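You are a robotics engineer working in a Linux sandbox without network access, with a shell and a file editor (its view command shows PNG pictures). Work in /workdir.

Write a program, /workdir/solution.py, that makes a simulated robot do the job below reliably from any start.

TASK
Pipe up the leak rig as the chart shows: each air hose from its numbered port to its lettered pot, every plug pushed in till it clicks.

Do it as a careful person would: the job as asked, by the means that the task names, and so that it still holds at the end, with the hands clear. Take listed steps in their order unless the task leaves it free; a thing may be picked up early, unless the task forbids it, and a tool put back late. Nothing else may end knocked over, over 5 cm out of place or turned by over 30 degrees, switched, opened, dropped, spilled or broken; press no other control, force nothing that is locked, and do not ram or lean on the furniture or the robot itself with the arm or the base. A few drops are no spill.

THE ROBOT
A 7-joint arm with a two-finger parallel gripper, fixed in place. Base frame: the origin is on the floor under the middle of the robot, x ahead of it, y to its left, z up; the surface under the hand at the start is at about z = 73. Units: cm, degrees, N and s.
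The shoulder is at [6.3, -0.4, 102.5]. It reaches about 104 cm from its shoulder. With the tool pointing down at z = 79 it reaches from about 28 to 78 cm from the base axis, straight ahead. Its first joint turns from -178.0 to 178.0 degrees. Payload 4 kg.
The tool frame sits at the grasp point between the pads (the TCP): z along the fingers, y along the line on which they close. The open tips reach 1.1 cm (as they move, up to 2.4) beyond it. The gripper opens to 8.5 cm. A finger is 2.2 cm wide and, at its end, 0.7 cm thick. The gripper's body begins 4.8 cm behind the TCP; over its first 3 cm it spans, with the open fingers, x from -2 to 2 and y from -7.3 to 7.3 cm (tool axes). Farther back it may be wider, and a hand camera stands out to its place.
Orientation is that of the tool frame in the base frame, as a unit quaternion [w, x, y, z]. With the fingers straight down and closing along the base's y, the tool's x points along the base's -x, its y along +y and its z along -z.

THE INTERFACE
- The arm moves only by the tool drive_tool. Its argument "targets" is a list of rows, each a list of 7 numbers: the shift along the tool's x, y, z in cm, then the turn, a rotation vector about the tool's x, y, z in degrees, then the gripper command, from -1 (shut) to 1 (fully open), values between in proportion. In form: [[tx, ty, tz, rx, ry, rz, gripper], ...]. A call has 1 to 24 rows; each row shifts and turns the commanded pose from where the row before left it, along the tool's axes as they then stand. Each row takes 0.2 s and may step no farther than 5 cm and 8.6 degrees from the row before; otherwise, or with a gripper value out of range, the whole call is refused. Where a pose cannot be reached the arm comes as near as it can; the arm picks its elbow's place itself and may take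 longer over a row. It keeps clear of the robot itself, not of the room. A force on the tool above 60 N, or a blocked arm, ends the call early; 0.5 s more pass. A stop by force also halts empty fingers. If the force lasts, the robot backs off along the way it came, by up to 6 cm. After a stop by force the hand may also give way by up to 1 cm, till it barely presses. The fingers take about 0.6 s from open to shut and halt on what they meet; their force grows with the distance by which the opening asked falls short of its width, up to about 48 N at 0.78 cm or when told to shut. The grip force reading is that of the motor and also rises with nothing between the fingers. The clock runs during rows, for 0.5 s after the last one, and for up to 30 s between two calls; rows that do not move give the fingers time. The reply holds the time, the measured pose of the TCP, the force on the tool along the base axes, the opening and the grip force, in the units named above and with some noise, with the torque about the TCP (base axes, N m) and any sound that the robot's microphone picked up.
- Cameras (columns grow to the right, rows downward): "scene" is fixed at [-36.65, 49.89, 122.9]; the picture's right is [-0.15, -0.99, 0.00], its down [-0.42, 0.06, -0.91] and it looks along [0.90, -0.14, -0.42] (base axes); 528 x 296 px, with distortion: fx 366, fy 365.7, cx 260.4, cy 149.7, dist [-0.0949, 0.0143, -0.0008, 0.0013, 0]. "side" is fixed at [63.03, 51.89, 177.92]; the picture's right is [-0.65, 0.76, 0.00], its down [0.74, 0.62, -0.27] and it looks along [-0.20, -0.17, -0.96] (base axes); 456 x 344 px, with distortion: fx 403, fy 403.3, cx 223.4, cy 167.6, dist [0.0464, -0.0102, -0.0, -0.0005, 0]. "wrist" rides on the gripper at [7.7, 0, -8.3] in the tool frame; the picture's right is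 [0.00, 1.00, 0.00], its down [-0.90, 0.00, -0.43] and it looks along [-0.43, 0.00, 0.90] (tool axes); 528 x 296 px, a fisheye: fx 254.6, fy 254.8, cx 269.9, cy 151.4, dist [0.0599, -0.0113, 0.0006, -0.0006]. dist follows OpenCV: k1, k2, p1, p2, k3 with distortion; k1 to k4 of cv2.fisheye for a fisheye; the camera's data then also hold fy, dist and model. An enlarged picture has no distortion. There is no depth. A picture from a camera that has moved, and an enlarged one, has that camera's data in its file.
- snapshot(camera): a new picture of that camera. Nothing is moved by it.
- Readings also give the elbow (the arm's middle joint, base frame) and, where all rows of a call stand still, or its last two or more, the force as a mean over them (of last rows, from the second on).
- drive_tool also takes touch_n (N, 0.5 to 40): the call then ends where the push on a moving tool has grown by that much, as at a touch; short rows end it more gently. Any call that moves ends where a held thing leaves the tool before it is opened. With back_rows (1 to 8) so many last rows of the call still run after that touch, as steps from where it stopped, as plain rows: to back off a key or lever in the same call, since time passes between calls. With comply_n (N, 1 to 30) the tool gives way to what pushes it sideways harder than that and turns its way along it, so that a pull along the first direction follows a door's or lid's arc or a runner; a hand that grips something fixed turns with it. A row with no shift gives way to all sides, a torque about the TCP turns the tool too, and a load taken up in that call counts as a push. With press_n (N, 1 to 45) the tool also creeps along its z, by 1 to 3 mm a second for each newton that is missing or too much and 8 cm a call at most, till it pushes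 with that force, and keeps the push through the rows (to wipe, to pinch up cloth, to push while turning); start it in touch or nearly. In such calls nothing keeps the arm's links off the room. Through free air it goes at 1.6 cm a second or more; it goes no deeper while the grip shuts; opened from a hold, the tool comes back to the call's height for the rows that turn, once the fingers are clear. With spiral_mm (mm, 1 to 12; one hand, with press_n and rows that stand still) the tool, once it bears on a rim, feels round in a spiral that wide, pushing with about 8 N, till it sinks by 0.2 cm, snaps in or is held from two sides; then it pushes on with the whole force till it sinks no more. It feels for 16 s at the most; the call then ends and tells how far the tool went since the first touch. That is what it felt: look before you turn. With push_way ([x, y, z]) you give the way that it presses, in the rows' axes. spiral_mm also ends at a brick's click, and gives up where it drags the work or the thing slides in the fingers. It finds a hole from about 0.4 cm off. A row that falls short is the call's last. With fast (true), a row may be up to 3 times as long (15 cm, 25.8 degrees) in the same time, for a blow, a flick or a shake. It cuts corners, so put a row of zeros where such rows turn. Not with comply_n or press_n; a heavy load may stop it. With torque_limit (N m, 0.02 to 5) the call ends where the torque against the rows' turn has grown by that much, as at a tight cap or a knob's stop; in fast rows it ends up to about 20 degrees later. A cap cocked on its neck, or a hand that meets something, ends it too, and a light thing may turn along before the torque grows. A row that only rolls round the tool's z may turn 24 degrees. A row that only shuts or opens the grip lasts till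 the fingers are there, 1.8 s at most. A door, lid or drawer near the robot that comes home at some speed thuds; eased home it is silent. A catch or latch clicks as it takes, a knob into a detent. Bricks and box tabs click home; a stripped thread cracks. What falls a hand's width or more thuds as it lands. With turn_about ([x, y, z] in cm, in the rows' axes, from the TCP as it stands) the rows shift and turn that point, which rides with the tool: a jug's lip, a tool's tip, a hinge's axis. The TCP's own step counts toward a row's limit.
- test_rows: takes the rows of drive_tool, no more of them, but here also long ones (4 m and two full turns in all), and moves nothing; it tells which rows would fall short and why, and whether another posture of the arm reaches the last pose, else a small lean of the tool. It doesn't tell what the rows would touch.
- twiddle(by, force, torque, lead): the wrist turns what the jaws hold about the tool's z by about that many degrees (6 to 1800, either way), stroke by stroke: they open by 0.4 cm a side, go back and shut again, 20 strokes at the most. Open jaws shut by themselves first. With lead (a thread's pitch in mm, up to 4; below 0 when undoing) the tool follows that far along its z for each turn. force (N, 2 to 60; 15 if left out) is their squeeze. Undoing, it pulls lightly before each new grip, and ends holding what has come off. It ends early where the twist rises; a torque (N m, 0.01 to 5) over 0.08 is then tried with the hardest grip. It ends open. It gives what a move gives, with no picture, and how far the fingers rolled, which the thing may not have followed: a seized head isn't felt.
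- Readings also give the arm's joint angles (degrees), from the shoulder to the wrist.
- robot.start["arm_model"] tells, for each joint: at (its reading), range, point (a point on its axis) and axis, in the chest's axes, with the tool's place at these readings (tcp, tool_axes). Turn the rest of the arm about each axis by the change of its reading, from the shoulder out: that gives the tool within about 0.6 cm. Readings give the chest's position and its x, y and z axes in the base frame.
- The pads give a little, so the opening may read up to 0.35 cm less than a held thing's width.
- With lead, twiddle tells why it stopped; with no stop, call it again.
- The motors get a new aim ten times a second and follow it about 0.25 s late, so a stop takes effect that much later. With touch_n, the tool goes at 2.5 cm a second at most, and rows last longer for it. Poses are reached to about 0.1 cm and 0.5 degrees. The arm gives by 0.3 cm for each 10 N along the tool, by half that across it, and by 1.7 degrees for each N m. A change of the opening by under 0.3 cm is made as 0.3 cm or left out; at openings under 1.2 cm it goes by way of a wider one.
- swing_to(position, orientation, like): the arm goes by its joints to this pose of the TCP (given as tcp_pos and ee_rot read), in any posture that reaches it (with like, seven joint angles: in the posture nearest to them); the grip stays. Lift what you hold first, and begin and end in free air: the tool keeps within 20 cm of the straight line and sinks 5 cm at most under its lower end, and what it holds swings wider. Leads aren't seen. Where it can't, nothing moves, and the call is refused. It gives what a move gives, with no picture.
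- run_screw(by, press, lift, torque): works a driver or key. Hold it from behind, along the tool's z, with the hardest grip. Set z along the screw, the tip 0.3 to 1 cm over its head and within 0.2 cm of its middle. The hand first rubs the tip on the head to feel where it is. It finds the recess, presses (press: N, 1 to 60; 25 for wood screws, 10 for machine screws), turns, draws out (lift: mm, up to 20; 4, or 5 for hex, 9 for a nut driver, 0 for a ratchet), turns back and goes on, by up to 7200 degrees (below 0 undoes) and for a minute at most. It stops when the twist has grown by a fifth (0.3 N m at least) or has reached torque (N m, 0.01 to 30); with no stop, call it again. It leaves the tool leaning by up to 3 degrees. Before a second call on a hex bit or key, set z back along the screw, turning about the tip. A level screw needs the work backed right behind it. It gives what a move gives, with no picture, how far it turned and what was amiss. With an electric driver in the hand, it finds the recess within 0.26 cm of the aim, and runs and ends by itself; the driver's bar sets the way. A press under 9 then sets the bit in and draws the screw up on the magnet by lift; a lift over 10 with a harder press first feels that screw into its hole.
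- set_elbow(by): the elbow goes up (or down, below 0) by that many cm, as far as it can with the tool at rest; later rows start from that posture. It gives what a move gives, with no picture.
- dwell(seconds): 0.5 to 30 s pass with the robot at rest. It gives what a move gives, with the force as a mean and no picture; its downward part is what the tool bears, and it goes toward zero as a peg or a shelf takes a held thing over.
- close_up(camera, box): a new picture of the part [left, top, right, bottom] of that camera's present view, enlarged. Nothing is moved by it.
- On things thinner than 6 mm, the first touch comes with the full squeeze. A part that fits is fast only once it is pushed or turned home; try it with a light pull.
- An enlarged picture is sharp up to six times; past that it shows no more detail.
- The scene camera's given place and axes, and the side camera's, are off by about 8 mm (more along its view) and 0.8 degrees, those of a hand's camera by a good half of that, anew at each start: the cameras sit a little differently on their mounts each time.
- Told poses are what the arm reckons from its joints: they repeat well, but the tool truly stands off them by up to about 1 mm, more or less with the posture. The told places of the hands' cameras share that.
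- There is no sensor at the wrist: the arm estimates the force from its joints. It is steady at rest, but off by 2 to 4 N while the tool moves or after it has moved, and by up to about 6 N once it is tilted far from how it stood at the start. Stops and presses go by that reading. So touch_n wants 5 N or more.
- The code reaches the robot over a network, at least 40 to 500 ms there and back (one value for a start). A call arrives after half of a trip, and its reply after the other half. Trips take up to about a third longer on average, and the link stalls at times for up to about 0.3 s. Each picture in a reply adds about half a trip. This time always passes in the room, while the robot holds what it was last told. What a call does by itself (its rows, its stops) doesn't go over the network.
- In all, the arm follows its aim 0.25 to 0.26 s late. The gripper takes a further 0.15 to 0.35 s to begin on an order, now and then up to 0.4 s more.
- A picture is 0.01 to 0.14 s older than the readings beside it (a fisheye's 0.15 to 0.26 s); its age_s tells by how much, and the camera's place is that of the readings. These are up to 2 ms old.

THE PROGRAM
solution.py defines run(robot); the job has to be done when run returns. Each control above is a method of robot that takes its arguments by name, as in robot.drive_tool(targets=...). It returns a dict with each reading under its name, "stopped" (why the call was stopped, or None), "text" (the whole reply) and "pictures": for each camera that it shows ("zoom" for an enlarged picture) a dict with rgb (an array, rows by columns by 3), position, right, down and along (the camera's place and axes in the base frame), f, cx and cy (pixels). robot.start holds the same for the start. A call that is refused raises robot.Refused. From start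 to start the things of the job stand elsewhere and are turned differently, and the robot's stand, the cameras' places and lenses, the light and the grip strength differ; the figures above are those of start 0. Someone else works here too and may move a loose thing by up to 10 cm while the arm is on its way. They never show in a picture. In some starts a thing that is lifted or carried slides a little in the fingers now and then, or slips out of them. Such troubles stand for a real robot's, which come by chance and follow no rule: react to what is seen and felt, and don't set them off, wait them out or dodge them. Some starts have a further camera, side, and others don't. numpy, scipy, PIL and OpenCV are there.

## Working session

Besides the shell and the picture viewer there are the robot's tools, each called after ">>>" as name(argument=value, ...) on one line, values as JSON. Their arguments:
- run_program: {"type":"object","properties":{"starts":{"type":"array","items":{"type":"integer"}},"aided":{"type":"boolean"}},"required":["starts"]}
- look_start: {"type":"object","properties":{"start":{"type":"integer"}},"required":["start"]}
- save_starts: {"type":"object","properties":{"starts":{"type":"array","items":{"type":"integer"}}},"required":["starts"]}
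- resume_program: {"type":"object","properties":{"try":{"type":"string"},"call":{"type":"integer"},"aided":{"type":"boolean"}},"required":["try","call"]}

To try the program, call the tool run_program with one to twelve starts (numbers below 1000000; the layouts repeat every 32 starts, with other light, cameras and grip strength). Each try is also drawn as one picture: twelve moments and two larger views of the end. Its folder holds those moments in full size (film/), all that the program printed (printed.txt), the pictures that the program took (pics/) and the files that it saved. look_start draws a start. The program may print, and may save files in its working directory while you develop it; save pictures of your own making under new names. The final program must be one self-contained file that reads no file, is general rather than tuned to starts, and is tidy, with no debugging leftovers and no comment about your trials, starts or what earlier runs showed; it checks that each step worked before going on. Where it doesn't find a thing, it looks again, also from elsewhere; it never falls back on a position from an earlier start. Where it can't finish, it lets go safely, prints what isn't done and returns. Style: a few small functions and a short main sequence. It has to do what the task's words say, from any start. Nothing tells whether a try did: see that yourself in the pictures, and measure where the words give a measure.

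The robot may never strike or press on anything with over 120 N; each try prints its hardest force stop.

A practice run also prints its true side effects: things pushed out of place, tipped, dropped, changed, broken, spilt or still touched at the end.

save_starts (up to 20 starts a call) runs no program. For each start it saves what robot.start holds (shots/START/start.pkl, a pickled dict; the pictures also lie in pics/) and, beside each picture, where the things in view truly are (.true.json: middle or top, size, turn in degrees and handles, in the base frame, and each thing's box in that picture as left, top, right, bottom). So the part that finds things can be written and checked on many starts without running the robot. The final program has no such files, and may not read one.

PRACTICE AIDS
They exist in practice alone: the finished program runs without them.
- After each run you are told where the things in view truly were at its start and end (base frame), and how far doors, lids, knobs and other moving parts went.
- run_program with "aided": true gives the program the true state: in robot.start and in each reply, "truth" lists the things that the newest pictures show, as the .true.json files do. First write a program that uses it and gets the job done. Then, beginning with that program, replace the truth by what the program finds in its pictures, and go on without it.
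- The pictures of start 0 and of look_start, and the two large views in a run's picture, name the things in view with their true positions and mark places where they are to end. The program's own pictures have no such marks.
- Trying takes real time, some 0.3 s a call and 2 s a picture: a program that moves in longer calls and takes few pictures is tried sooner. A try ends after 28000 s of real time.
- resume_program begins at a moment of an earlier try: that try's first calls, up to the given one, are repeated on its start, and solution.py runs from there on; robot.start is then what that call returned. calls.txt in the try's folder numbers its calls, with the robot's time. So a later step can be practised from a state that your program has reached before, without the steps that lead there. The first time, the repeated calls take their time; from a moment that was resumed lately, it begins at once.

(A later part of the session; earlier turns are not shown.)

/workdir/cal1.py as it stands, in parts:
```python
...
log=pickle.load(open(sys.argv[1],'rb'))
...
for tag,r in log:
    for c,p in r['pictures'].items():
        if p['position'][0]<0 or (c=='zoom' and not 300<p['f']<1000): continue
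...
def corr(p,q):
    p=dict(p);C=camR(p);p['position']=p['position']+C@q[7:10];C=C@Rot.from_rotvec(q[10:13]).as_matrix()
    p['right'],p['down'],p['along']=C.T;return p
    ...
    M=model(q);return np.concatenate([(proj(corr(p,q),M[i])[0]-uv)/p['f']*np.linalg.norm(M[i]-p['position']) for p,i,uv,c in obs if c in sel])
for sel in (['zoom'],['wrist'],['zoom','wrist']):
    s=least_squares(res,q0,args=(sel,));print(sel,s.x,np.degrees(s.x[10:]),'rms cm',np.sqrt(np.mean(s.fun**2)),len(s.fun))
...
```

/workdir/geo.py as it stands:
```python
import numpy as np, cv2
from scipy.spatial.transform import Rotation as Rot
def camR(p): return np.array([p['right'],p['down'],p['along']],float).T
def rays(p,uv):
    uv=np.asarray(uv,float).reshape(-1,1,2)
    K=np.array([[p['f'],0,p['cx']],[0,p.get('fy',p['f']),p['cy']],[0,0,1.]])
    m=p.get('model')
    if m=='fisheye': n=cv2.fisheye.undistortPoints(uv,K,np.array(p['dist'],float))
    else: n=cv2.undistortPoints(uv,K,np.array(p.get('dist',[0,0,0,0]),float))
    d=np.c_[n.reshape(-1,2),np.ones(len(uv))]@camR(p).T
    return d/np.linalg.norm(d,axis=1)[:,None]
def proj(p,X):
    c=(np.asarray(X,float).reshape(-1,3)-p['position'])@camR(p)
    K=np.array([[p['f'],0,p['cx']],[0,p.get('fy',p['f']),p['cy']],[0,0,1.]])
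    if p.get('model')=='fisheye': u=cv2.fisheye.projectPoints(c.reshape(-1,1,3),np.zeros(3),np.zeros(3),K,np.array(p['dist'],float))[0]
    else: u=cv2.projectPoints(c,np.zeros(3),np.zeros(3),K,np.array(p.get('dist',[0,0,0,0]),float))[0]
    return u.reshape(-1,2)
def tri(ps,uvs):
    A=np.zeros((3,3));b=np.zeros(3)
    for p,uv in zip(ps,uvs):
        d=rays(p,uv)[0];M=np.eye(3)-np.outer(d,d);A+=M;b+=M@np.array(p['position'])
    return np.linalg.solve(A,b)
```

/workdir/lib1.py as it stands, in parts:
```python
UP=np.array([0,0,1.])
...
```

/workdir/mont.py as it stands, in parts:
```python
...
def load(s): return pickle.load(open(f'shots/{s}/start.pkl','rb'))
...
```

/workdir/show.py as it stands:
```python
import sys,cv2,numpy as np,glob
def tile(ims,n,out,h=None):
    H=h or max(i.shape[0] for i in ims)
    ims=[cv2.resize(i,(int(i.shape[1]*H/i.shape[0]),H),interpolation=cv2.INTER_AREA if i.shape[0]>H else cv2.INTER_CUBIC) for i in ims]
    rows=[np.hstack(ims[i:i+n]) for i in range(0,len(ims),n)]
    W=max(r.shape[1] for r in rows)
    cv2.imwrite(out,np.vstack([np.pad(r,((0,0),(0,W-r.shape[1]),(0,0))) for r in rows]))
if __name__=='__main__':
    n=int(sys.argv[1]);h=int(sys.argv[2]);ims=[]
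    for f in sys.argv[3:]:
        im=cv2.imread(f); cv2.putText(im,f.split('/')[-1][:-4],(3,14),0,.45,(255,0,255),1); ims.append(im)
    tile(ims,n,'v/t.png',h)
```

```bash
cd /workdir; grep -vE "^swing" runs/013_start0/printed.txt | tr '\n' ';';  python3 show.py 6 300 $(ls runs/013_start0/pics/*zoom.png)
```

```text
t 2.086009979248047 0.8023114204406738 2.5;no ik;no ik;t 5.081977128982544 0.800670862197876 7.2;t 7.434319257736206 0.7140545845031738 10.7;no ik;no ik;t 11.254838228225708 1.111842393875122 16.8;t 13.869328498840332 0.7810037136077881 20.6;t 18.05665111541748 0.8799142837524414 27.8;t 22.803351879119873 0.7819254398345947 36.8;it found no way there; nothing moved [ 143.641   83.6     71.394  140.777 -158.5     41.736   76.988];t 24.75261664390564 0.6627702713012695 39.7;it found no way there; nothing moved [ 122.544   76.294   66.24   118.569 -158.217   33.016   89.235];t 27.890195608139038 0.7916035652160645 44.9;t 32.86283850669861 0.8107092380523682 53.6;
```

View /workdir/v/t.png

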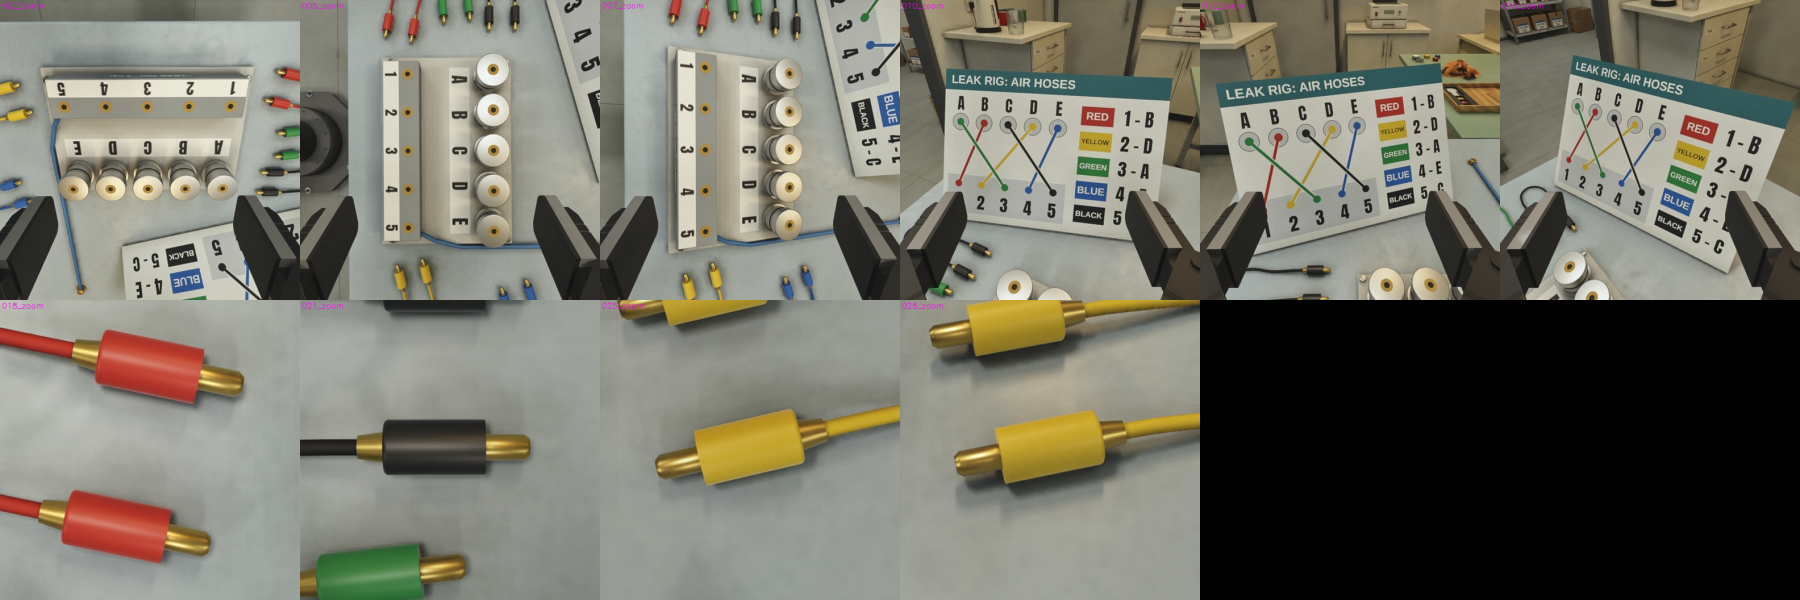

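```bash
cd /workdir; python3 - <<'E'
import pickle
a=pickle.load(open('runs/003_start0/log.pkl','rb'));b=pickle.load(open('runs/013_start0/log.pkl','rb'))
pickle.dump(a+b[:3],open('v/l.pkl','wb'))
E
cat > g2.py <<'E'
import sys; sys.argv=['','v/l.pkl']
s=open('cal1.py').read().replace("for sel in (['zoom'],['wrist'],['zoom','wrist'])","for sel in (['zoom'],)"); exec(s)
from show import tile
q=s.x; L=pickle.load(open('runs/013_start0/log.pkl','rb')); P=[corr(r['pictures']['zoom'],q) for t,r in L]
u=np.array([np.cos(q[2]),np.sin(q[2]),0]);v=np.array([-u[1],u[0],0]);o=np.array([q[0],q[1],0]);UP=np.array([0,0,1.])
def rect(p,o,a,b,ar,br,s,g=2):
    A,B=np.meshgrid(np.arange(*ar,1/s),np.arange(br[1],br[0],-1/s))
    U=proj(p,(o+A[...,None]*a+B[...,None]*b).reshape(-1,3)).reshape(*A.shape,2).astype(np.float32)
    im=cv2.remap(p['rgb'][...,::-1],U[...,0],U[...,1],cv2.INTER_CUBIC)
    for x in np.arange(*ar,g): X=int((x-ar[0])*s); im[::3,X]=(255,0,255); cv2.putText(im,f'{x:g}',(X,10),0,.35,(0,0,255),1)
    for y in np.arange(br[1],br[0],-g): Y=int((br[1]-y)*s); im[Y,::3]=(255,0,255); cv2.putText(im,f'{y:g}',(0,Y),0,.35,(0,0,255),1)
    return im
# chart: triangulate dots
f=528/300
d={'g':[(961-900,121),(1249-1200,141),(1577-1500,106)],'bl':[(1057-900,128),(1357-1200,125),(1657-1500,131)],'k':[(1053-900,193),(1366-1200,188),(1642-1500,192)],'y':[(981-900,185),(1291-1200,205),(1585-1500,167)]}
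T={k:tri(P[3:6],np.array(w)*f) for k,w in d.items()}; print(T)
X=np.array(list(T.values())); c=X.mean(0); n=np.linalg.svd(X-c)[2][2]; n*=np.sign(n[2]); print('normal',n,np.degrees(np.arcsin(n[2])))
a=np.cross(UP,n);a/=np.linalg.norm(a);b=np.cross(n,a); print(a,b,np.degrees(np.arctan2(a[1],a[0])))
c0=c-b*(c[2]-73)/b[2]; c0+=a*np.dot(np.array([55.4,74,0])-c0,a); print('foot',c0, np.dot(np.array([55.4,74,0])-c0,np.cross(UP,a)))
ims=[rect(P[3],c0,a,b,(-22,22),(-2,34),20),rect(P[1],o+UP*73.8,u,v,(-20,20),(-10,20),20),rect(P[1],o+UP*77,u,v,(-20,20),(-10,20),20),rect(P[7],np.array([35.8,62.2,73.75]),u,v,(-3,3),(-1.5,1.5),150,.5)]
cv2.imwrite('v/t.png',np.vstack([np.hstack([np.pad(i,((0,720-i.shape[0]),(0,900-i.shape[1]),(0,0))) for i in ims[k:k+2]]) for k in (0,2)])[:1320])
E
python3 g2.py
```

```text
112
['zoom'] [42.411 36.69  -0.785  5.997 12.986 77.084 79.112  0.132 -0.075 -0.017 -0.008  0.004  0.004] [-0.456  0.219  0.225] rms cm 0.013711078631040522 132
 sd [0.004 0.004 0.    0.002 0.006 0.011 0.011 0.011 0.013 0.013 0.    0.    0.   ]
[[33.923 45.164 77.084]
 [38.167 40.927 77.084]
 [42.411 36.69  77.084]
 [46.655 32.453 77.084]
 [50.9   28.216 77.084]
 [43.097 54.354 79.112]
 [47.341 50.117 79.112]
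 [51.586 45.88  79.112]
 [55.83  41.643 79.112]
 [60.074 37.407 79.112]]
{'g': array([40.163, 82.746, 90.911]), 'bl': array([56.973, 73.385, 90.995]), 'k': array([54.1  , 67.97 , 80.097]), 'y': array([41.364, 74.958, 80.1  ])}
normal [-0.422 -0.76   0.495] 29.640714136387274
[ 0.874 -0.486  0.   ] [0.24  0.432 0.869] -29.069352491969966
foot [50.55  65.276 73.   ] 9.98126700428566
```

View /workdir/v/t.png

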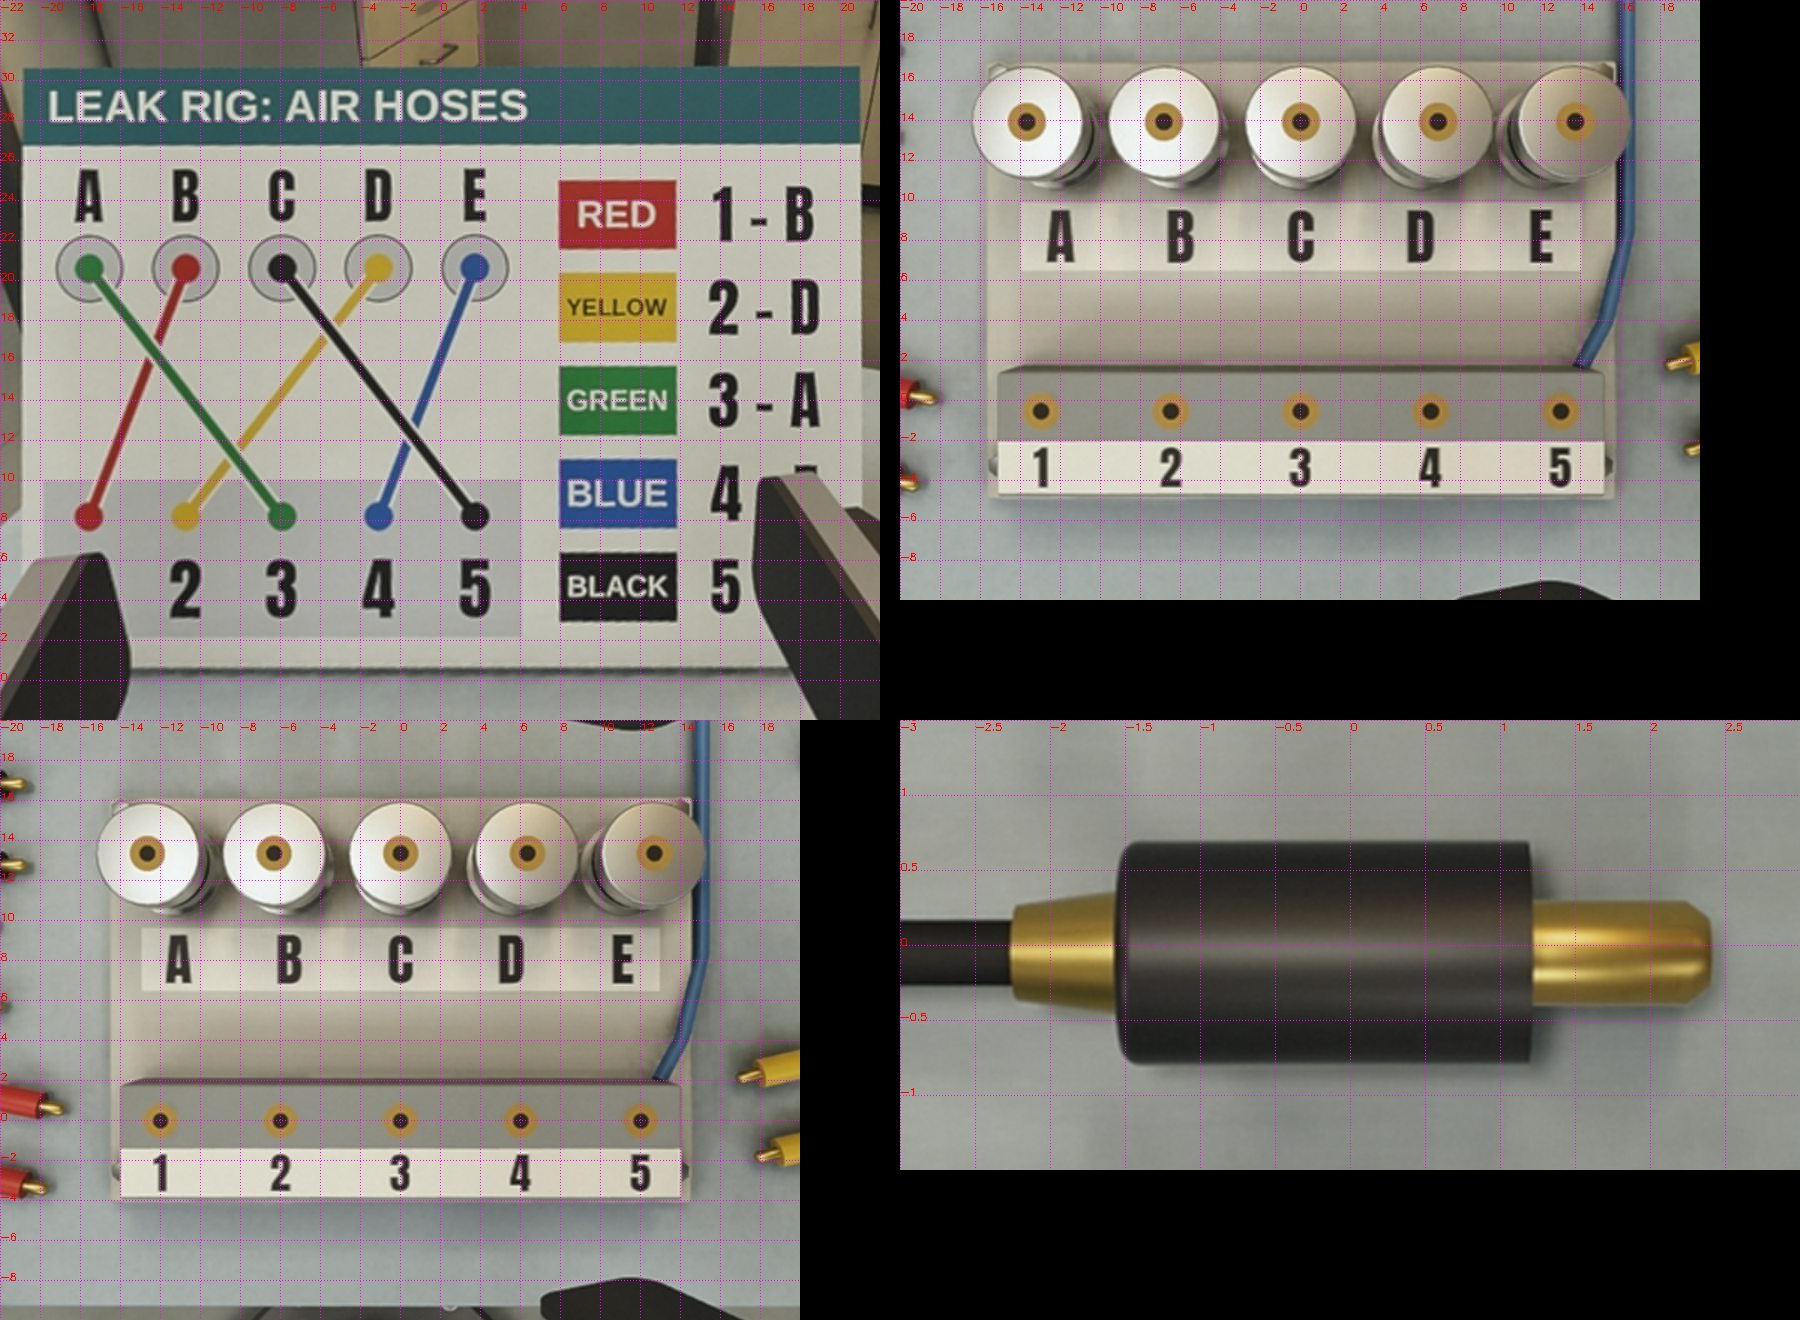

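```bash
cd /workdir && ls && cat geo.py lib0.py lib1.py kin.py && cat cal1.py
```

```text
cal1.py
e1.py
e2.py
e3.py
e4.py
e5.py
e6.py
e7.py
g1.py
g2.py
geo.py
k1.py
kin.py
lib0.py
lib1.py
m2.py
mont.py
pics
runs
shots
show.py
solution.py
start0
v
import numpy as np, cv2
from scipy.spatial.transform import Rotation as Rot
def camR(p): return np.array([p['right'],p['down'],p['along']],float).T
def rays(p,uv):
    uv=np.asarray(uv,float).reshape(-1,1,2)
    K=np.array([[p['f'],0,p['cx']],[0,p.get('fy',p['f']),p['cy']],[0,0,1.]])
    m=p.get('model')
    if m=='fisheye': n=cv2.fisheye.undistortPoints(uv,K,np.array(p['dist'],float))
    else: n=cv2.undistortPoints(uv,K,np.array(p.get('dist',[0,0,0,0]),float))
    d=np.c_[n.reshape(-1,2),np.ones(len(uv))]@camR(p).T
    return d/np.linalg.norm(d,axis=1)[:,None]
def proj(p,X):
    c=(np.asarray(X,float).reshape(-1,3)-p['position'])@camR(p)
    K=np.array([[p['f'],0,p['cx']],[0,p.get('fy',p['f']),p['cy']],[0,0,1.]])
    if p.get('model')=='fisheye': u=cv2.fisheye.projectPoints(c.reshape(-1,1,3),np.zeros(3),np.zeros(3),K,np.array(p['dist'],float))[0]
    else: u=cv2.projectPoints(c,np.zeros(3),np.zeros(3),K,np.array(p.get('dist',[0,0,0,0]),float))[0]
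    return u.reshape(-1,2)
def tri(ps,uvs):
    A=np.zeros((3,3));b=np.zeros(3)
    for p,uv in zip(ps,uvs):
        d=rays(p,uv)[0];M=np.eye(3)-np.outer(d,d);A+=M;b+=M@np.array(p['position'])
    return np.linalg.solve(A,b)
import pickle
np.set_printoptions(precision=3,suppress=True,linewidth=160)
def unit(v): v=np.asarray(v,float); return v/np.linalg.norm(v)
def pose_of(r):
    q=r['ee_rot']; return np.array(r['tcp_pos'],float),Rot.from_quat([q[1],q[2],q[3],q[0]]).as_matrix()
def frame(z,x):
    z=unit(z); x=unit(np.asarray(x,float)-z*np.dot(x,z)); return np.c_[x,np.cross(z,x),z]
class Arm:
    def __init__(s,robot):
        s.robot=robot; s.r=robot.start; s.p,s.R=pose_of(s.r); s.g=1.0 if s.r['grip_width']>8 else -1.0; s.log=[]
    def rows(s,p,R,step=4.5,turn=8.0):
        rv=Rot.from_matrix(s.R.T@R).as_rotvec()
        n=int(max(1,np.ceil(np.linalg.norm(p-s.p)/step),np.ceil(np.degrees(np.linalg.norm(rv))/turn)))
        out=[];Rc=s.R
        for i in range(n):
            out.append([*(Rc.T@(p-s.p)/n),*np.degrees(rv/n),s.g]); Rc=Rc@Rot.from_rotvec(rv/n).as_matrix()
        return [[float(v) for v in r] for r in out]
    def go(s,p,R=None,g=None,step=4.5,turn=8.0,**kw):
        p=np.asarray(p,float); R=s.R if R is None else R
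        if g is not None: s.g=g
        rows=s.rows(p,R,step,turn)
        for i in range(0,len(rows),24):
            s.r=s.robot.drive_tool(targets=rows[i:i+24],**kw)
            if s.r['stopped']: break
        s.p,s.R=pose_of(s.r)
        print('go',p,'err',s.p-p,round(np.degrees(Rot.from_matrix(s.R.T@R).magnitude()),2),'F',s.r['force'],'w',s.r['grip_width'],s.r['stopped'],s.r['joint angles'],s.r.get('sound'))
        return s.r
    def keep(s,r,tag=''):
        s.log.append((tag,r)); pickle.dump(s.log,open('log.pkl','wb')); return r
    def swing(s,p,R,like):
        q=Rot.from_matrix(R).as_quat()
        s.r=s.robot.swing_to(position=[float(x) for x in p],orientation=[float(x) for x in (q[3],q[0],q[1],q[2])],like=[float(x) for x in like])
        s.p,s.R=pose_of(s.r)
        print('swing',p,'err',s.p-p,round(np.degrees(Rot.from_matrix(s.R.T@R).magnitude()),2),'F',s.r['force'],'w',s.r['grip_width'],s.r['stopped'],s.r['joint angles'],np.round(like),s.r['time'])
        return s.r
UP=np.array([0,0,1.])
def gr(w): return w/8.5*2-1
def tool_for(n,side,a):
    # n nose direction, side: direction in which the hand leans (camera side)
    side=unit(side-n*np.dot(side,n)); a=np.radians(a)
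    return frame(n*np.cos(a)-side*np.sin(a),side)
def shot(a,robot,X,half=28):
    p=robot.start['pictures']['scene']; u=proj(p,X)[0]; h=half*p['f']/np.linalg.norm(X-p['position'])
    a.keep(robot.close_up(camera='scene',box=[max(0,u[0]-h),max(0,u[1]-h*.56),min(527,u[0]+h),min(295,u[1]+h*.56)]))
from geo import *
def skew(a): return np.array([[0,-a[2],a[1]],[a[2],0,-a[0]],[-a[1],a[0],0]])
class Kin:
    def __init__(s,start):
        m=start['arm_model']; C=np.array(start['chest axes']).T; o=np.array(start['chest position'])
        s.at=np.array(m['at']); s.lo,s.hi=np.array(m['range']).T
        s.pt=np.array(m['point'])@C.T+o; s.ax=np.array(m['axis'])@C.T; s.ax/=np.linalg.norm(s.ax,axis=1)[:,None]
        s.tcp=C@m['tcp']+o; s.R0=C@np.array(m['tool_axes']).T
        s.K=[skew(a) for a in s.ax]; s.K2=[k@k for k in s.K]
    def fk(s,q):
        R=np.eye(3);t=np.zeros(3);P=np.zeros((7,3));A=np.zeros((7,3))
        d=np.radians(q-s.at);si=np.sin(d);co=1-np.cos(d)
        for i in range(7):
            P[i]=R@s.pt[i]+t;A[i]=R@s.ax[i]
            R=R@(np.eye(3)+si[i]*s.K[i]+co[i]*s.K2[i]); t=P[i]-R@s.pt[i]
        return R@s.tcp+t,R@s.R0,P,A
    def ik(s,p,R,q,n=60,margin=4):
        q=np.array(q,float)
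        for _ in range(n):
            t,Rt,P,A=s.fk(q)
            e=np.r_[(p-t)/30,cv2.Rodrigues(R@Rt.T)[0].ravel()]
            if np.abs(e).max()<1e-3: return q
            J=np.r_[np.cross(A,t-P).T/30,A.T]
            dq=np.degrees(J.T@np.linalg.solve(J@J.T+0.002*np.eye(6),e))
            dq*=min(1,25/np.abs(dq).max())
            q=np.clip(q+dq,s.lo+margin,s.hi-margin)
        return None
from geo import *
import pickle,sys
from scipy.optimize import least_squares
np.set_printoptions(precision=3,suppress=True,linewidth=160)
log=pickle.load(open(sys.argv[1],'rb'))
def rings(rgb):
    f=rgb.astype(np.float32)+4
    y=(np.minimum(f[...,0],f[...,1]*1.15)-f[...,2])/f[...,0]
    m=((y>0.42)&(f[...,0]>70)).astype(np.uint8)
    cs,h=cv2.findContours(m,cv2.RETR_CCOMP,cv2.CHAIN_APPROX_NONE)
    out=[]
    for c,hh in zip(cs,h[0]):
        if hh[3]<0 and len(c)>=14:
            e=cv2.fitEllipse(c)
            A=cv2.contourArea(c)
            if min(e[1])>4 and A>0.9*np.pi*e[1][0]*e[1][1]/4 and max(e[1])<1.7*min(e[1]):
                x,yy=e[0]; r=max(e[1])/2
                Y,X=np.mgrid[:f.shape[0],:f.shape[1]]
                k=(X-x)**2+(Y-yy)**2<(0.7*r)**2
                v=f[...,0]; ring=np.percentile(v[k],85); w=np.clip(ring*0.8-v,0,ring*0.4)*k
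                if v[int(yy+.5),int(x+.5)]<0.55*ring: out.append(((w*X).sum()/w.sum(),(w*Y).sum()/w.sum(),r))
    return np.array(out)
def model(q):
    x,y,a,sp,row,z1,z2=q[:7]
    u=np.array([np.cos(a),np.sin(a),0]);v=np.array([-np.sin(a),np.cos(a),0])
    return np.array([[x,y,z]+u*sp*(i-2)+v*r for r,z in((0,z1),(row,z2)) for i in range(5)])
q0=np.array([42.2,36.8,-np.pi/4,6,13,77.2,79.1]+[0]*6)
obs=[]
for tag,r in log:
    for c,p in r['pictures'].items():
        if p['position'][0]<0 or (c=='zoom' and not 300<p['f']<1000): continue
        R=rings(p['rgb']); U=proj(p,model(q0))
        for k in R:
            d=np.linalg.norm(U-k[:2],axis=1)
            if d.min()<p['f']*0.07: obs.append((p,d.argmin(),k[:2],c))
print(len(obs))
def corr(p,q):
    p=dict(p);C=camR(p);p['position']=p['position']+C@q[7:10];C=C@Rot.from_rotvec(q[10:13]).as_matrix()
    p['right'],p['down'],p['along']=C.T;return p
def res(q,sel):
    M=model(q);return np.concatenate([(proj(corr(p,q),M[i])[0]-uv)/p['f']*np.linalg.norm(M[i]-p['position']) for p,i,uv,c in obs if c in sel])
for sel in (['zoom'],['wrist'],['zoom','wrist']):
    s=least_squares(res,q0,args=(sel,));print(sel,s.x,np.degrees(s.x[10:]),'rms cm',np.sqrt(np.mean(s.fun**2)),len(s.fun))
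    print(' sd',np.sqrt(np.diag(np.linalg.inv(s.jac.T@s.jac)))*np.sqrt(np.mean(s.fun**2)))
print(model(s.x))
```

```bash
cd /workdir && cat solution.py | tail -n 80; cat show.py mont.py g2.py; ls runs shots shots/0 shots/0/pics; cat shots/0/pics/*wrist*.true.json
```

```text
        n=int(max(1,np.ceil(np.linalg.norm(p-s.p)/step),np.ceil(np.degrees(np.linalg.norm(rv))/turn)))
        out=[];Rc=s.R
        for i in range(n):
            out.append([*(Rc.T@(p-s.p)/n),*np.degrees(rv/n),s.g]); Rc=Rc@Rot.from_rotvec(rv/n).as_matrix()
        return [[float(v) for v in r] for r in out]
    def go(s,p,R=None,g=None,step=4.5,turn=8.0,**kw):
        p=np.asarray(p,float); R=s.R if R is None else R
        if g is not None: s.g=g
        rows=s.rows(p,R,step,turn)
        for i in range(0,len(rows),24):
            s.r=s.robot.drive_tool(targets=rows[i:i+24],**kw)
            if s.r['stopped']: break
        s.p,s.R=pose_of(s.r)
        print('go',p,'err',s.p-p,round(np.degrees(Rot.from_matrix(s.R.T@R).magnitude()),2),'F',s.r['force'],'w',s.r['grip_width'],s.r['stopped'],s.r['joint angles'],s.r.get('sound'))
        return s.r
    def keep(s,r,tag=''):
        s.log.append((tag,r)); pickle.dump(s.log,open('log.pkl','wb')); return r
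    def swing(s,p,R,like):
        q=Rot.from_matrix(R).as_quat()
        s.r=s.robot.swing_to(position=[float(x) for x in p],orientation=[float(x) for x in (q[3],q[0],q[1],q[2])],like=[float(x) for x in like])
        s.p,s.R=pose_of(s.r)
        print('swing',p,'err',s.p-p,round(np.degrees(Rot.from_matrix(s.R.T@R).magnitude()),2),'F',s.r['force'],'w',s.r['grip_width'],s.r['stopped'],s.r['joint angles'],np.round(like),s.r['time'])
        return s.r
UP=np.array([0,0,1.])
def gr(w): return w/8.5*2-1
def tool_for(n,side,a):
    # n nose direction, side: direction in which the hand leans (camera side)
    side=unit(side-n*np.dot(side,n)); a=np.radians(a)
    return frame(n*np.cos(a)-side*np.sin(a),side)
def shot(a,robot,X,half=28):
    p=robot.start['pictures']['scene']; u=proj(p,X)[0]; h=half*p['f']/np.linalg.norm(X-p['position'])
    a.keep(robot.close_up(camera='scene',box=[max(0,u[0]-h),max(0,u[1]-h*.56),min(527,u[0]+h),min(295,u[1]+h*.56)]))
def skew(a): return np.array([[0,-a[2],a[1]],[a[2],0,-a[0]],[-a[1],a[0],0]])
class Kin:
    def __init__(s,start):
        m=start['arm_model']; C=np.array(start['chest axes']).T; o=np.array(start['chest position'])
        s.at=np.array(m['at']); s.lo,s.hi=np.array(m['range']).T
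        s.pt=np.array(m['point'])@C.T+o; s.ax=np.array(m['axis'])@C.T; s.ax/=np.linalg.norm(s.ax,axis=1)[:,None]
        s.tcp=C@m['tcp']+o; s.R0=C@np.array(m['tool_axes']).T
        s.K=[skew(a) for a in s.ax]; s.K2=[k@k for k in s.K]
    def fk(s,q):
        R=np.eye(3);t=np.zeros(3);P=np.zeros((7,3));A=np.zeros((7,3))
        d=np.radians(q-s.at);si=np.sin(d);co=1-np.cos(d)
        for i in range(7):
            P[i]=R@s.pt[i]+t;A[i]=R@s.ax[i]
            R=R@(np.eye(3)+si[i]*s.K[i]+co[i]*s.K2[i]); t=P[i]-R@s.pt[i]
        return R@s.tcp+t,R@s.R0,P,A
    def ik(s,p,R,q,n=60,margin=4):
        q=np.array(q,float)
        for _ in range(n):
            t,Rt,P,A=s.fk(q)
            e=np.r_[(p-t)/30,cv2.Rodrigues(R@Rt.T)[0].ravel()]
            if np.abs(e).max()<1e-3: return q
            J=np.r_[np.cross(A,t-P).T/30,A.T]
            dq=np.degrees(J.T@np.linalg.solve(J@J.T+0.002*np.eye(6),e))
            dq*=min(1,25/np.abs(dq).max())
            q=np.clip(q+dq,s.lo+margin,s.hi-margin)
        return None
import time
def run(robot):
    a=Arm(robot); K=Kin(robot.start); t0=time.time()
    u=unit([1,-1,0]); v=unit([1,1,0])
    def view(X,d,dist,x,half=110):
        # camera looks along d at X
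        C=frame(d,x); R=C@Rot.from_euler('y',25.5,degrees=True).as_matrix()
        p=X-unit(d)*dist-R@np.array([7.7,0,-8.3])
        q=K.ik(p,R,a.r['joint angles'])
        if q is None or abs(q[6])>170: q=K.ik(p,R,[45,30,0,90,0,60,0])
        if q is None: print('no ik'); return
        try: a.swing(p,R,q)
        except robot.Refused as e: print(e,q); return
        t1=time.time()
        r=robot.close_up(camera='wrist',box=[270-half,151-half,270+half,151+half]); r['arm']=a.r; a.keep(r)
        print('t',time.time()-t0,time.time()-t1,a.r['time'])
    c=np.array([46.8,41.3,78.])
    view(c,-UP+v*.5,38,-v,130); view(c,-UP+u*.5,38,-v,130); view(c,-UP-u*.4,38,-v,130); view(c,-UP,38,-u,130); view(c,-UP+v*.4,38,-u,130); view(c,-UP+v*.5,38,v,130); view(c,-UP+v*.9+u*.2,38,v,130)
    ch=np.array([55.4,74,86.])
    view(ch,np.array([.3,.8,-.6]),45,UP,140); view(ch,np.array([.6,.6,-.6]),45,UP,140);view(ch,np.array([.0,.8,-.7]),45,UP,140)
    for X in [np.array([26.4,50.4,73.75]),np.array([35.8,62.2,73.75]),np.array([56.2,20.2,73.75])]:
        view(X,-UP,20,v,50); view(X,-UP+v*.6,20,v,50)
import sys,cv2,numpy as np,glob
def tile(ims,n,out,h=None):
    H=h or max(i.shape[0] for i in ims)
    ims=[cv2.resize(i,(int(i.shape[1]*H/i.shape[0]),H),interpolation=cv2.INTER_AREA if i.shape[0]>H else cv2.INTER_CUBIC) for i in ims]
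    rows=[np.hstack(ims[i:i+n]) for i in range(0,len(ims),n)]
    W=max(r.shape[1] for r in rows)
    cv2.imwrite(out,np.vstack([np.pad(r,((0,0),(0,W-r.shape[1]),(0,0))) for r in rows]))
if __name__=='__main__':
    n=int(sys.argv[1]);h=int(sys.argv[2]);ims=[]
    for f in sys.argv[3:]:
        im=cv2.imread(f); cv2.putText(im,f.split('/')[-1][:-4],(3,14),0,.45,(255,0,255),1); ims.append(im)
    tile(ims,n,'v/t.png',h)
import pickle,cv2,numpy as np,sys
def load(s): return pickle.load(open(f'shots/{s}/start.pkl','rb'))
if __name__=='__main__':
    for s in range(32):
        d=load(s); print(s,d['tcp_pos'],d['ee_rot'],d['joint angles'],d['chest position'],list(d['pictures']),[p['rgb'].shape for p in d['pictures'].values()], d['pictures']['scene']['position'])
    for c in ['scene','wrist','side']:
        ims=[cv2.resize(load(0)['pictures'][c]['rgb'][...,::-1],None,fx=3,fy=3,interpolation=cv2.INTER_CUBIC)]
        cv2.imwrite(f'v/{c}0.png',ims[0])
import sys; sys.argv=['','v/l.pkl']
s=open('cal1.py').read().replace("for sel in (['zoom'],['wrist'],['zoom','wrist'])","for sel in (['zoom'],)"); exec(s)
from show import tile
q=s.x; L=pickle.load(open('runs/013_start0/log.pkl','rb')); P=[corr(r['pictures']['zoom'],q) for t,r in L]
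u=np.array([np.cos(q[2]),np.sin(q[2]),0]);v=np.array([-u[1],u[0],0]);o=np.array([q[0],q[1],0]);UP=np.array([0,0,1.])
def rect(p,o,a,b,ar,br,s,g=2):
    A,B=np.meshgrid(np.arange(*ar,1/s),np.arange(br[1],br[0],-1/s))
    U=proj(p,(o+A[...,None]*a+B[...,None]*b).reshape(-1,3)).reshape(*A.shape,2).astype(np.float32)
    im=cv2.remap(p['rgb'][...,::-1],U[...,0],U[...,1],cv2.INTER_CUBIC)
    for x in np.arange(*ar,g): X=int((x-ar[0])*s); im[::3,X]=(255,0,255); cv2.putText(im,f'{x:g}',(X,10),0,.35,(0,0,255),1)
    for y in np.arange(br[1],br[0],-g): Y=int((br[1]-y)*s); im[Y,::3]=(255,0,255); cv2.putText(im,f'{y:g}',(0,Y),0,.35,(0,0,255),1)
    return im
# chart: triangulate dots
f=528/300
d={'g':[(961-900,121),(1249-1200,141),(1577-1500,106)],'bl':[(1057-900,128),(1357-1200,125),(1657-1500,131)],'k':[(1053-900,193),(1366-1200,188),(1642-1500,192)],'y':[(981-900,185),(1291-1200,205),(1585-1500,167)]}
T={k:tri(P[3:6],np.array(w)*f) for k,w in d.items()}; print(T)
X=np.array(list(T.values())); c=X.mean(0); n=np.linalg.svd(X-c)[2][2]; n*=np.sign(n[2]); print('normal',n,np.degrees(np.arcsin(n[2])))
a=np.cross(UP,n);a/=np.linalg.norm(a);b=np.cross(n,a); print(a,b,np.degrees(np.arctan2(a[1],a[0])))
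c0=c-b*(c[2]-73)/b[2]; c0+=a*np.dot(np.array([55.4,74,0])-c0,a); print('foot',c0, np.dot(np.array([55.4,74,0])-c0,np.cross(UP,a)))
ims=[rect(P[3],c0,a,b,(-22,22),(-2,34),20),rect(P[1],o+UP*73.8,u,v,(-20,20),(-10,20),20),rect(P[1],o+UP*77,u,v,(-20,20),(-10,20),20),rect(P[7],np.array([35.8,62.2,73.75]),u,v,(-3,3),(-1.5,1.5),150,.5)]
cv2.imwrite('v/t.png',np.vstack([np.hstack([np.pad(i,((0,720-i.shape[0]),(0,900-i.shape[1]),(0,0))) for i in ims[k:k+2]]) for k in (0,2)])[:1320])
runs:
003_start0
004_start0
005_start0
006_start5
007_start0
008_start0
009_start0
010_start0
011_start0
012_start0
013_start0

shots:
0
1
10
11
12
13
14
15
16
17
18
19
2
20
21
22
23
24
25
26
27
28
29
3
30
31
4
5
6
7
8
9

shots/0:
pics
start.pkl

shots/0/pics:
000_scene.json
000_scene.png
000_scene.true.json
000_side.json
000_side.png
000_side.true.json
000_wrist.json
000_wrist.png
000_wrist.true.json
{"time_s": 0.0, "things": [{"name": "air hose", "centre": [21.2, 58.3, 73.3], "corners": [[27.0, 53.4, 73.7], [19.9, 63.9, 73.2], [16.7, 62.1, 73.2], [23.4, 51.0, 73.7]], "top_z": 73.7, "box": [384, -77, 472, 2]}, {"name": "hose plug", "centre": [24.6, 49.2, 73.7], "size": [1.5, 1.5, 4.6], "yaw": 48.0, "tilt": 90, "foot_top_z": [73.0, 74.5], "box": [368, -45, 400, -22]}, {"name": "hose plug", "centre": [28.2, 51.6, 73.7], "size": [1.5, 1.5, 4.6], "yaw": 57.0, "tilt": 90, "foot_top_z": [73.0, 74.5], "box": [382, -21, 411, 1]}, {"name": "air hose", "centre": [65.4, 17.0, 73.3], "corners": [[69.9, 12.6, 73.2], [71.4, 15.5, 73.2], [60.4, 22.7, 73.7], [58.0, 19.0, 73.7]], "top_z": 73.7, "box": [182, 156, 227, 211]}, {"name": "hose plug", "centre": [56.2, 20.2, 73.7], "size": [1.5, 1.5, 4.6], "yaw": -134.0, "tilt": 90, "foot_top_z": [73.0, 74.5], "box": [204, 135, 217, 156]}, {"name": "hose plug", "centre": [58.5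, 23.9, 73.7], "size": [1.5, 1.5, 4.6], "yaw": 91.0, "tilt": 90, "foot_top_z": [73.0, 74.5], "box": [224, 146, 239, 167]}, {"name": "air hose", "centre": [23.5, 65.1, 73.3], "corners": [[27.7, 58.9, 73.7], [30.5, 62.3, 73.7], [19.7, 69.7, 73.2], [18.1, 67.5, 73.2]], "top_z": 73.7, "box": [417, -62, 497, 27]}, {"name": "hose plug", "centre": [29.4, 57.5, 73.7], "size": [1.5, 1.5, 4.6], "yaw": 83.0, "tilt": 90, "foot_top_z": [73.0, 74.5], "box": [412, -12, 440, 17]}, {"name": "hose plug", "centre": [32.2, 60.9, 73.7], "size": [1.5, 1.5, 4.6], "yaw": -158.0, "tilt": 90, "foot_top_z": [73.0, 74.5], "box": [428, 8, 453, 36]}, {"name": "air hose", "centre": [81.0, 27.7, 73.3], "corners": [[85.5, 23.3, 73.2], [86.7, 26.1, 73.2], [75.5, 32.9, 73.7], [73.5, 29.0, 73.7]], "top_z": 73.7, "box": [236, 219, 278, 259]}, {"name": "hose plug", "centre": [71.6, 30.0, 73.7], "size": [1.5, 1.5, 4.6], "yaw": -169.0, "tilt": 90, "foot_top_z": [73.0, 74.5], "box": [259, 204, 271, 221]}, {"name": "hose plug", "centre": [73.6, 33.9, 73.7], "size": [1.5, 1.5, 4.6], "yaw": 75.0, "tilt": 90, "foot_top_z": [73.0, 74.5], "box": [277, 211, 291, 228]}, {"name": "air hose", "centre": [30.7, 70.4, 73.3], "corners": [[34.3, 63.7, 73.7], [37.4, 66.8, 73.7], [27.4, 75.2, 73.2], [25.6, 73.3, 73.2]], "top_z": 73.7, "box": [441, -16, 508, 64]}, {"name": "hose plug", "centre": [35.8, 62.2, 73.7], "size": [1.5, 1.5, 4.6], "yaw": 83.0, "tilt": 90, "foot_top_z": [73.0, 74.5], "box": [432, 30, 456, 54]}, {"name": "hose plug", "centre": [38.9, 65.3, 73.7], "size": [1.5, 1.5, 4.6], "yaw": 162.0, "tilt": 90, "foot_top_z": [73.0, 74.5], "box": [443, 49, 466, 73]}]}
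```

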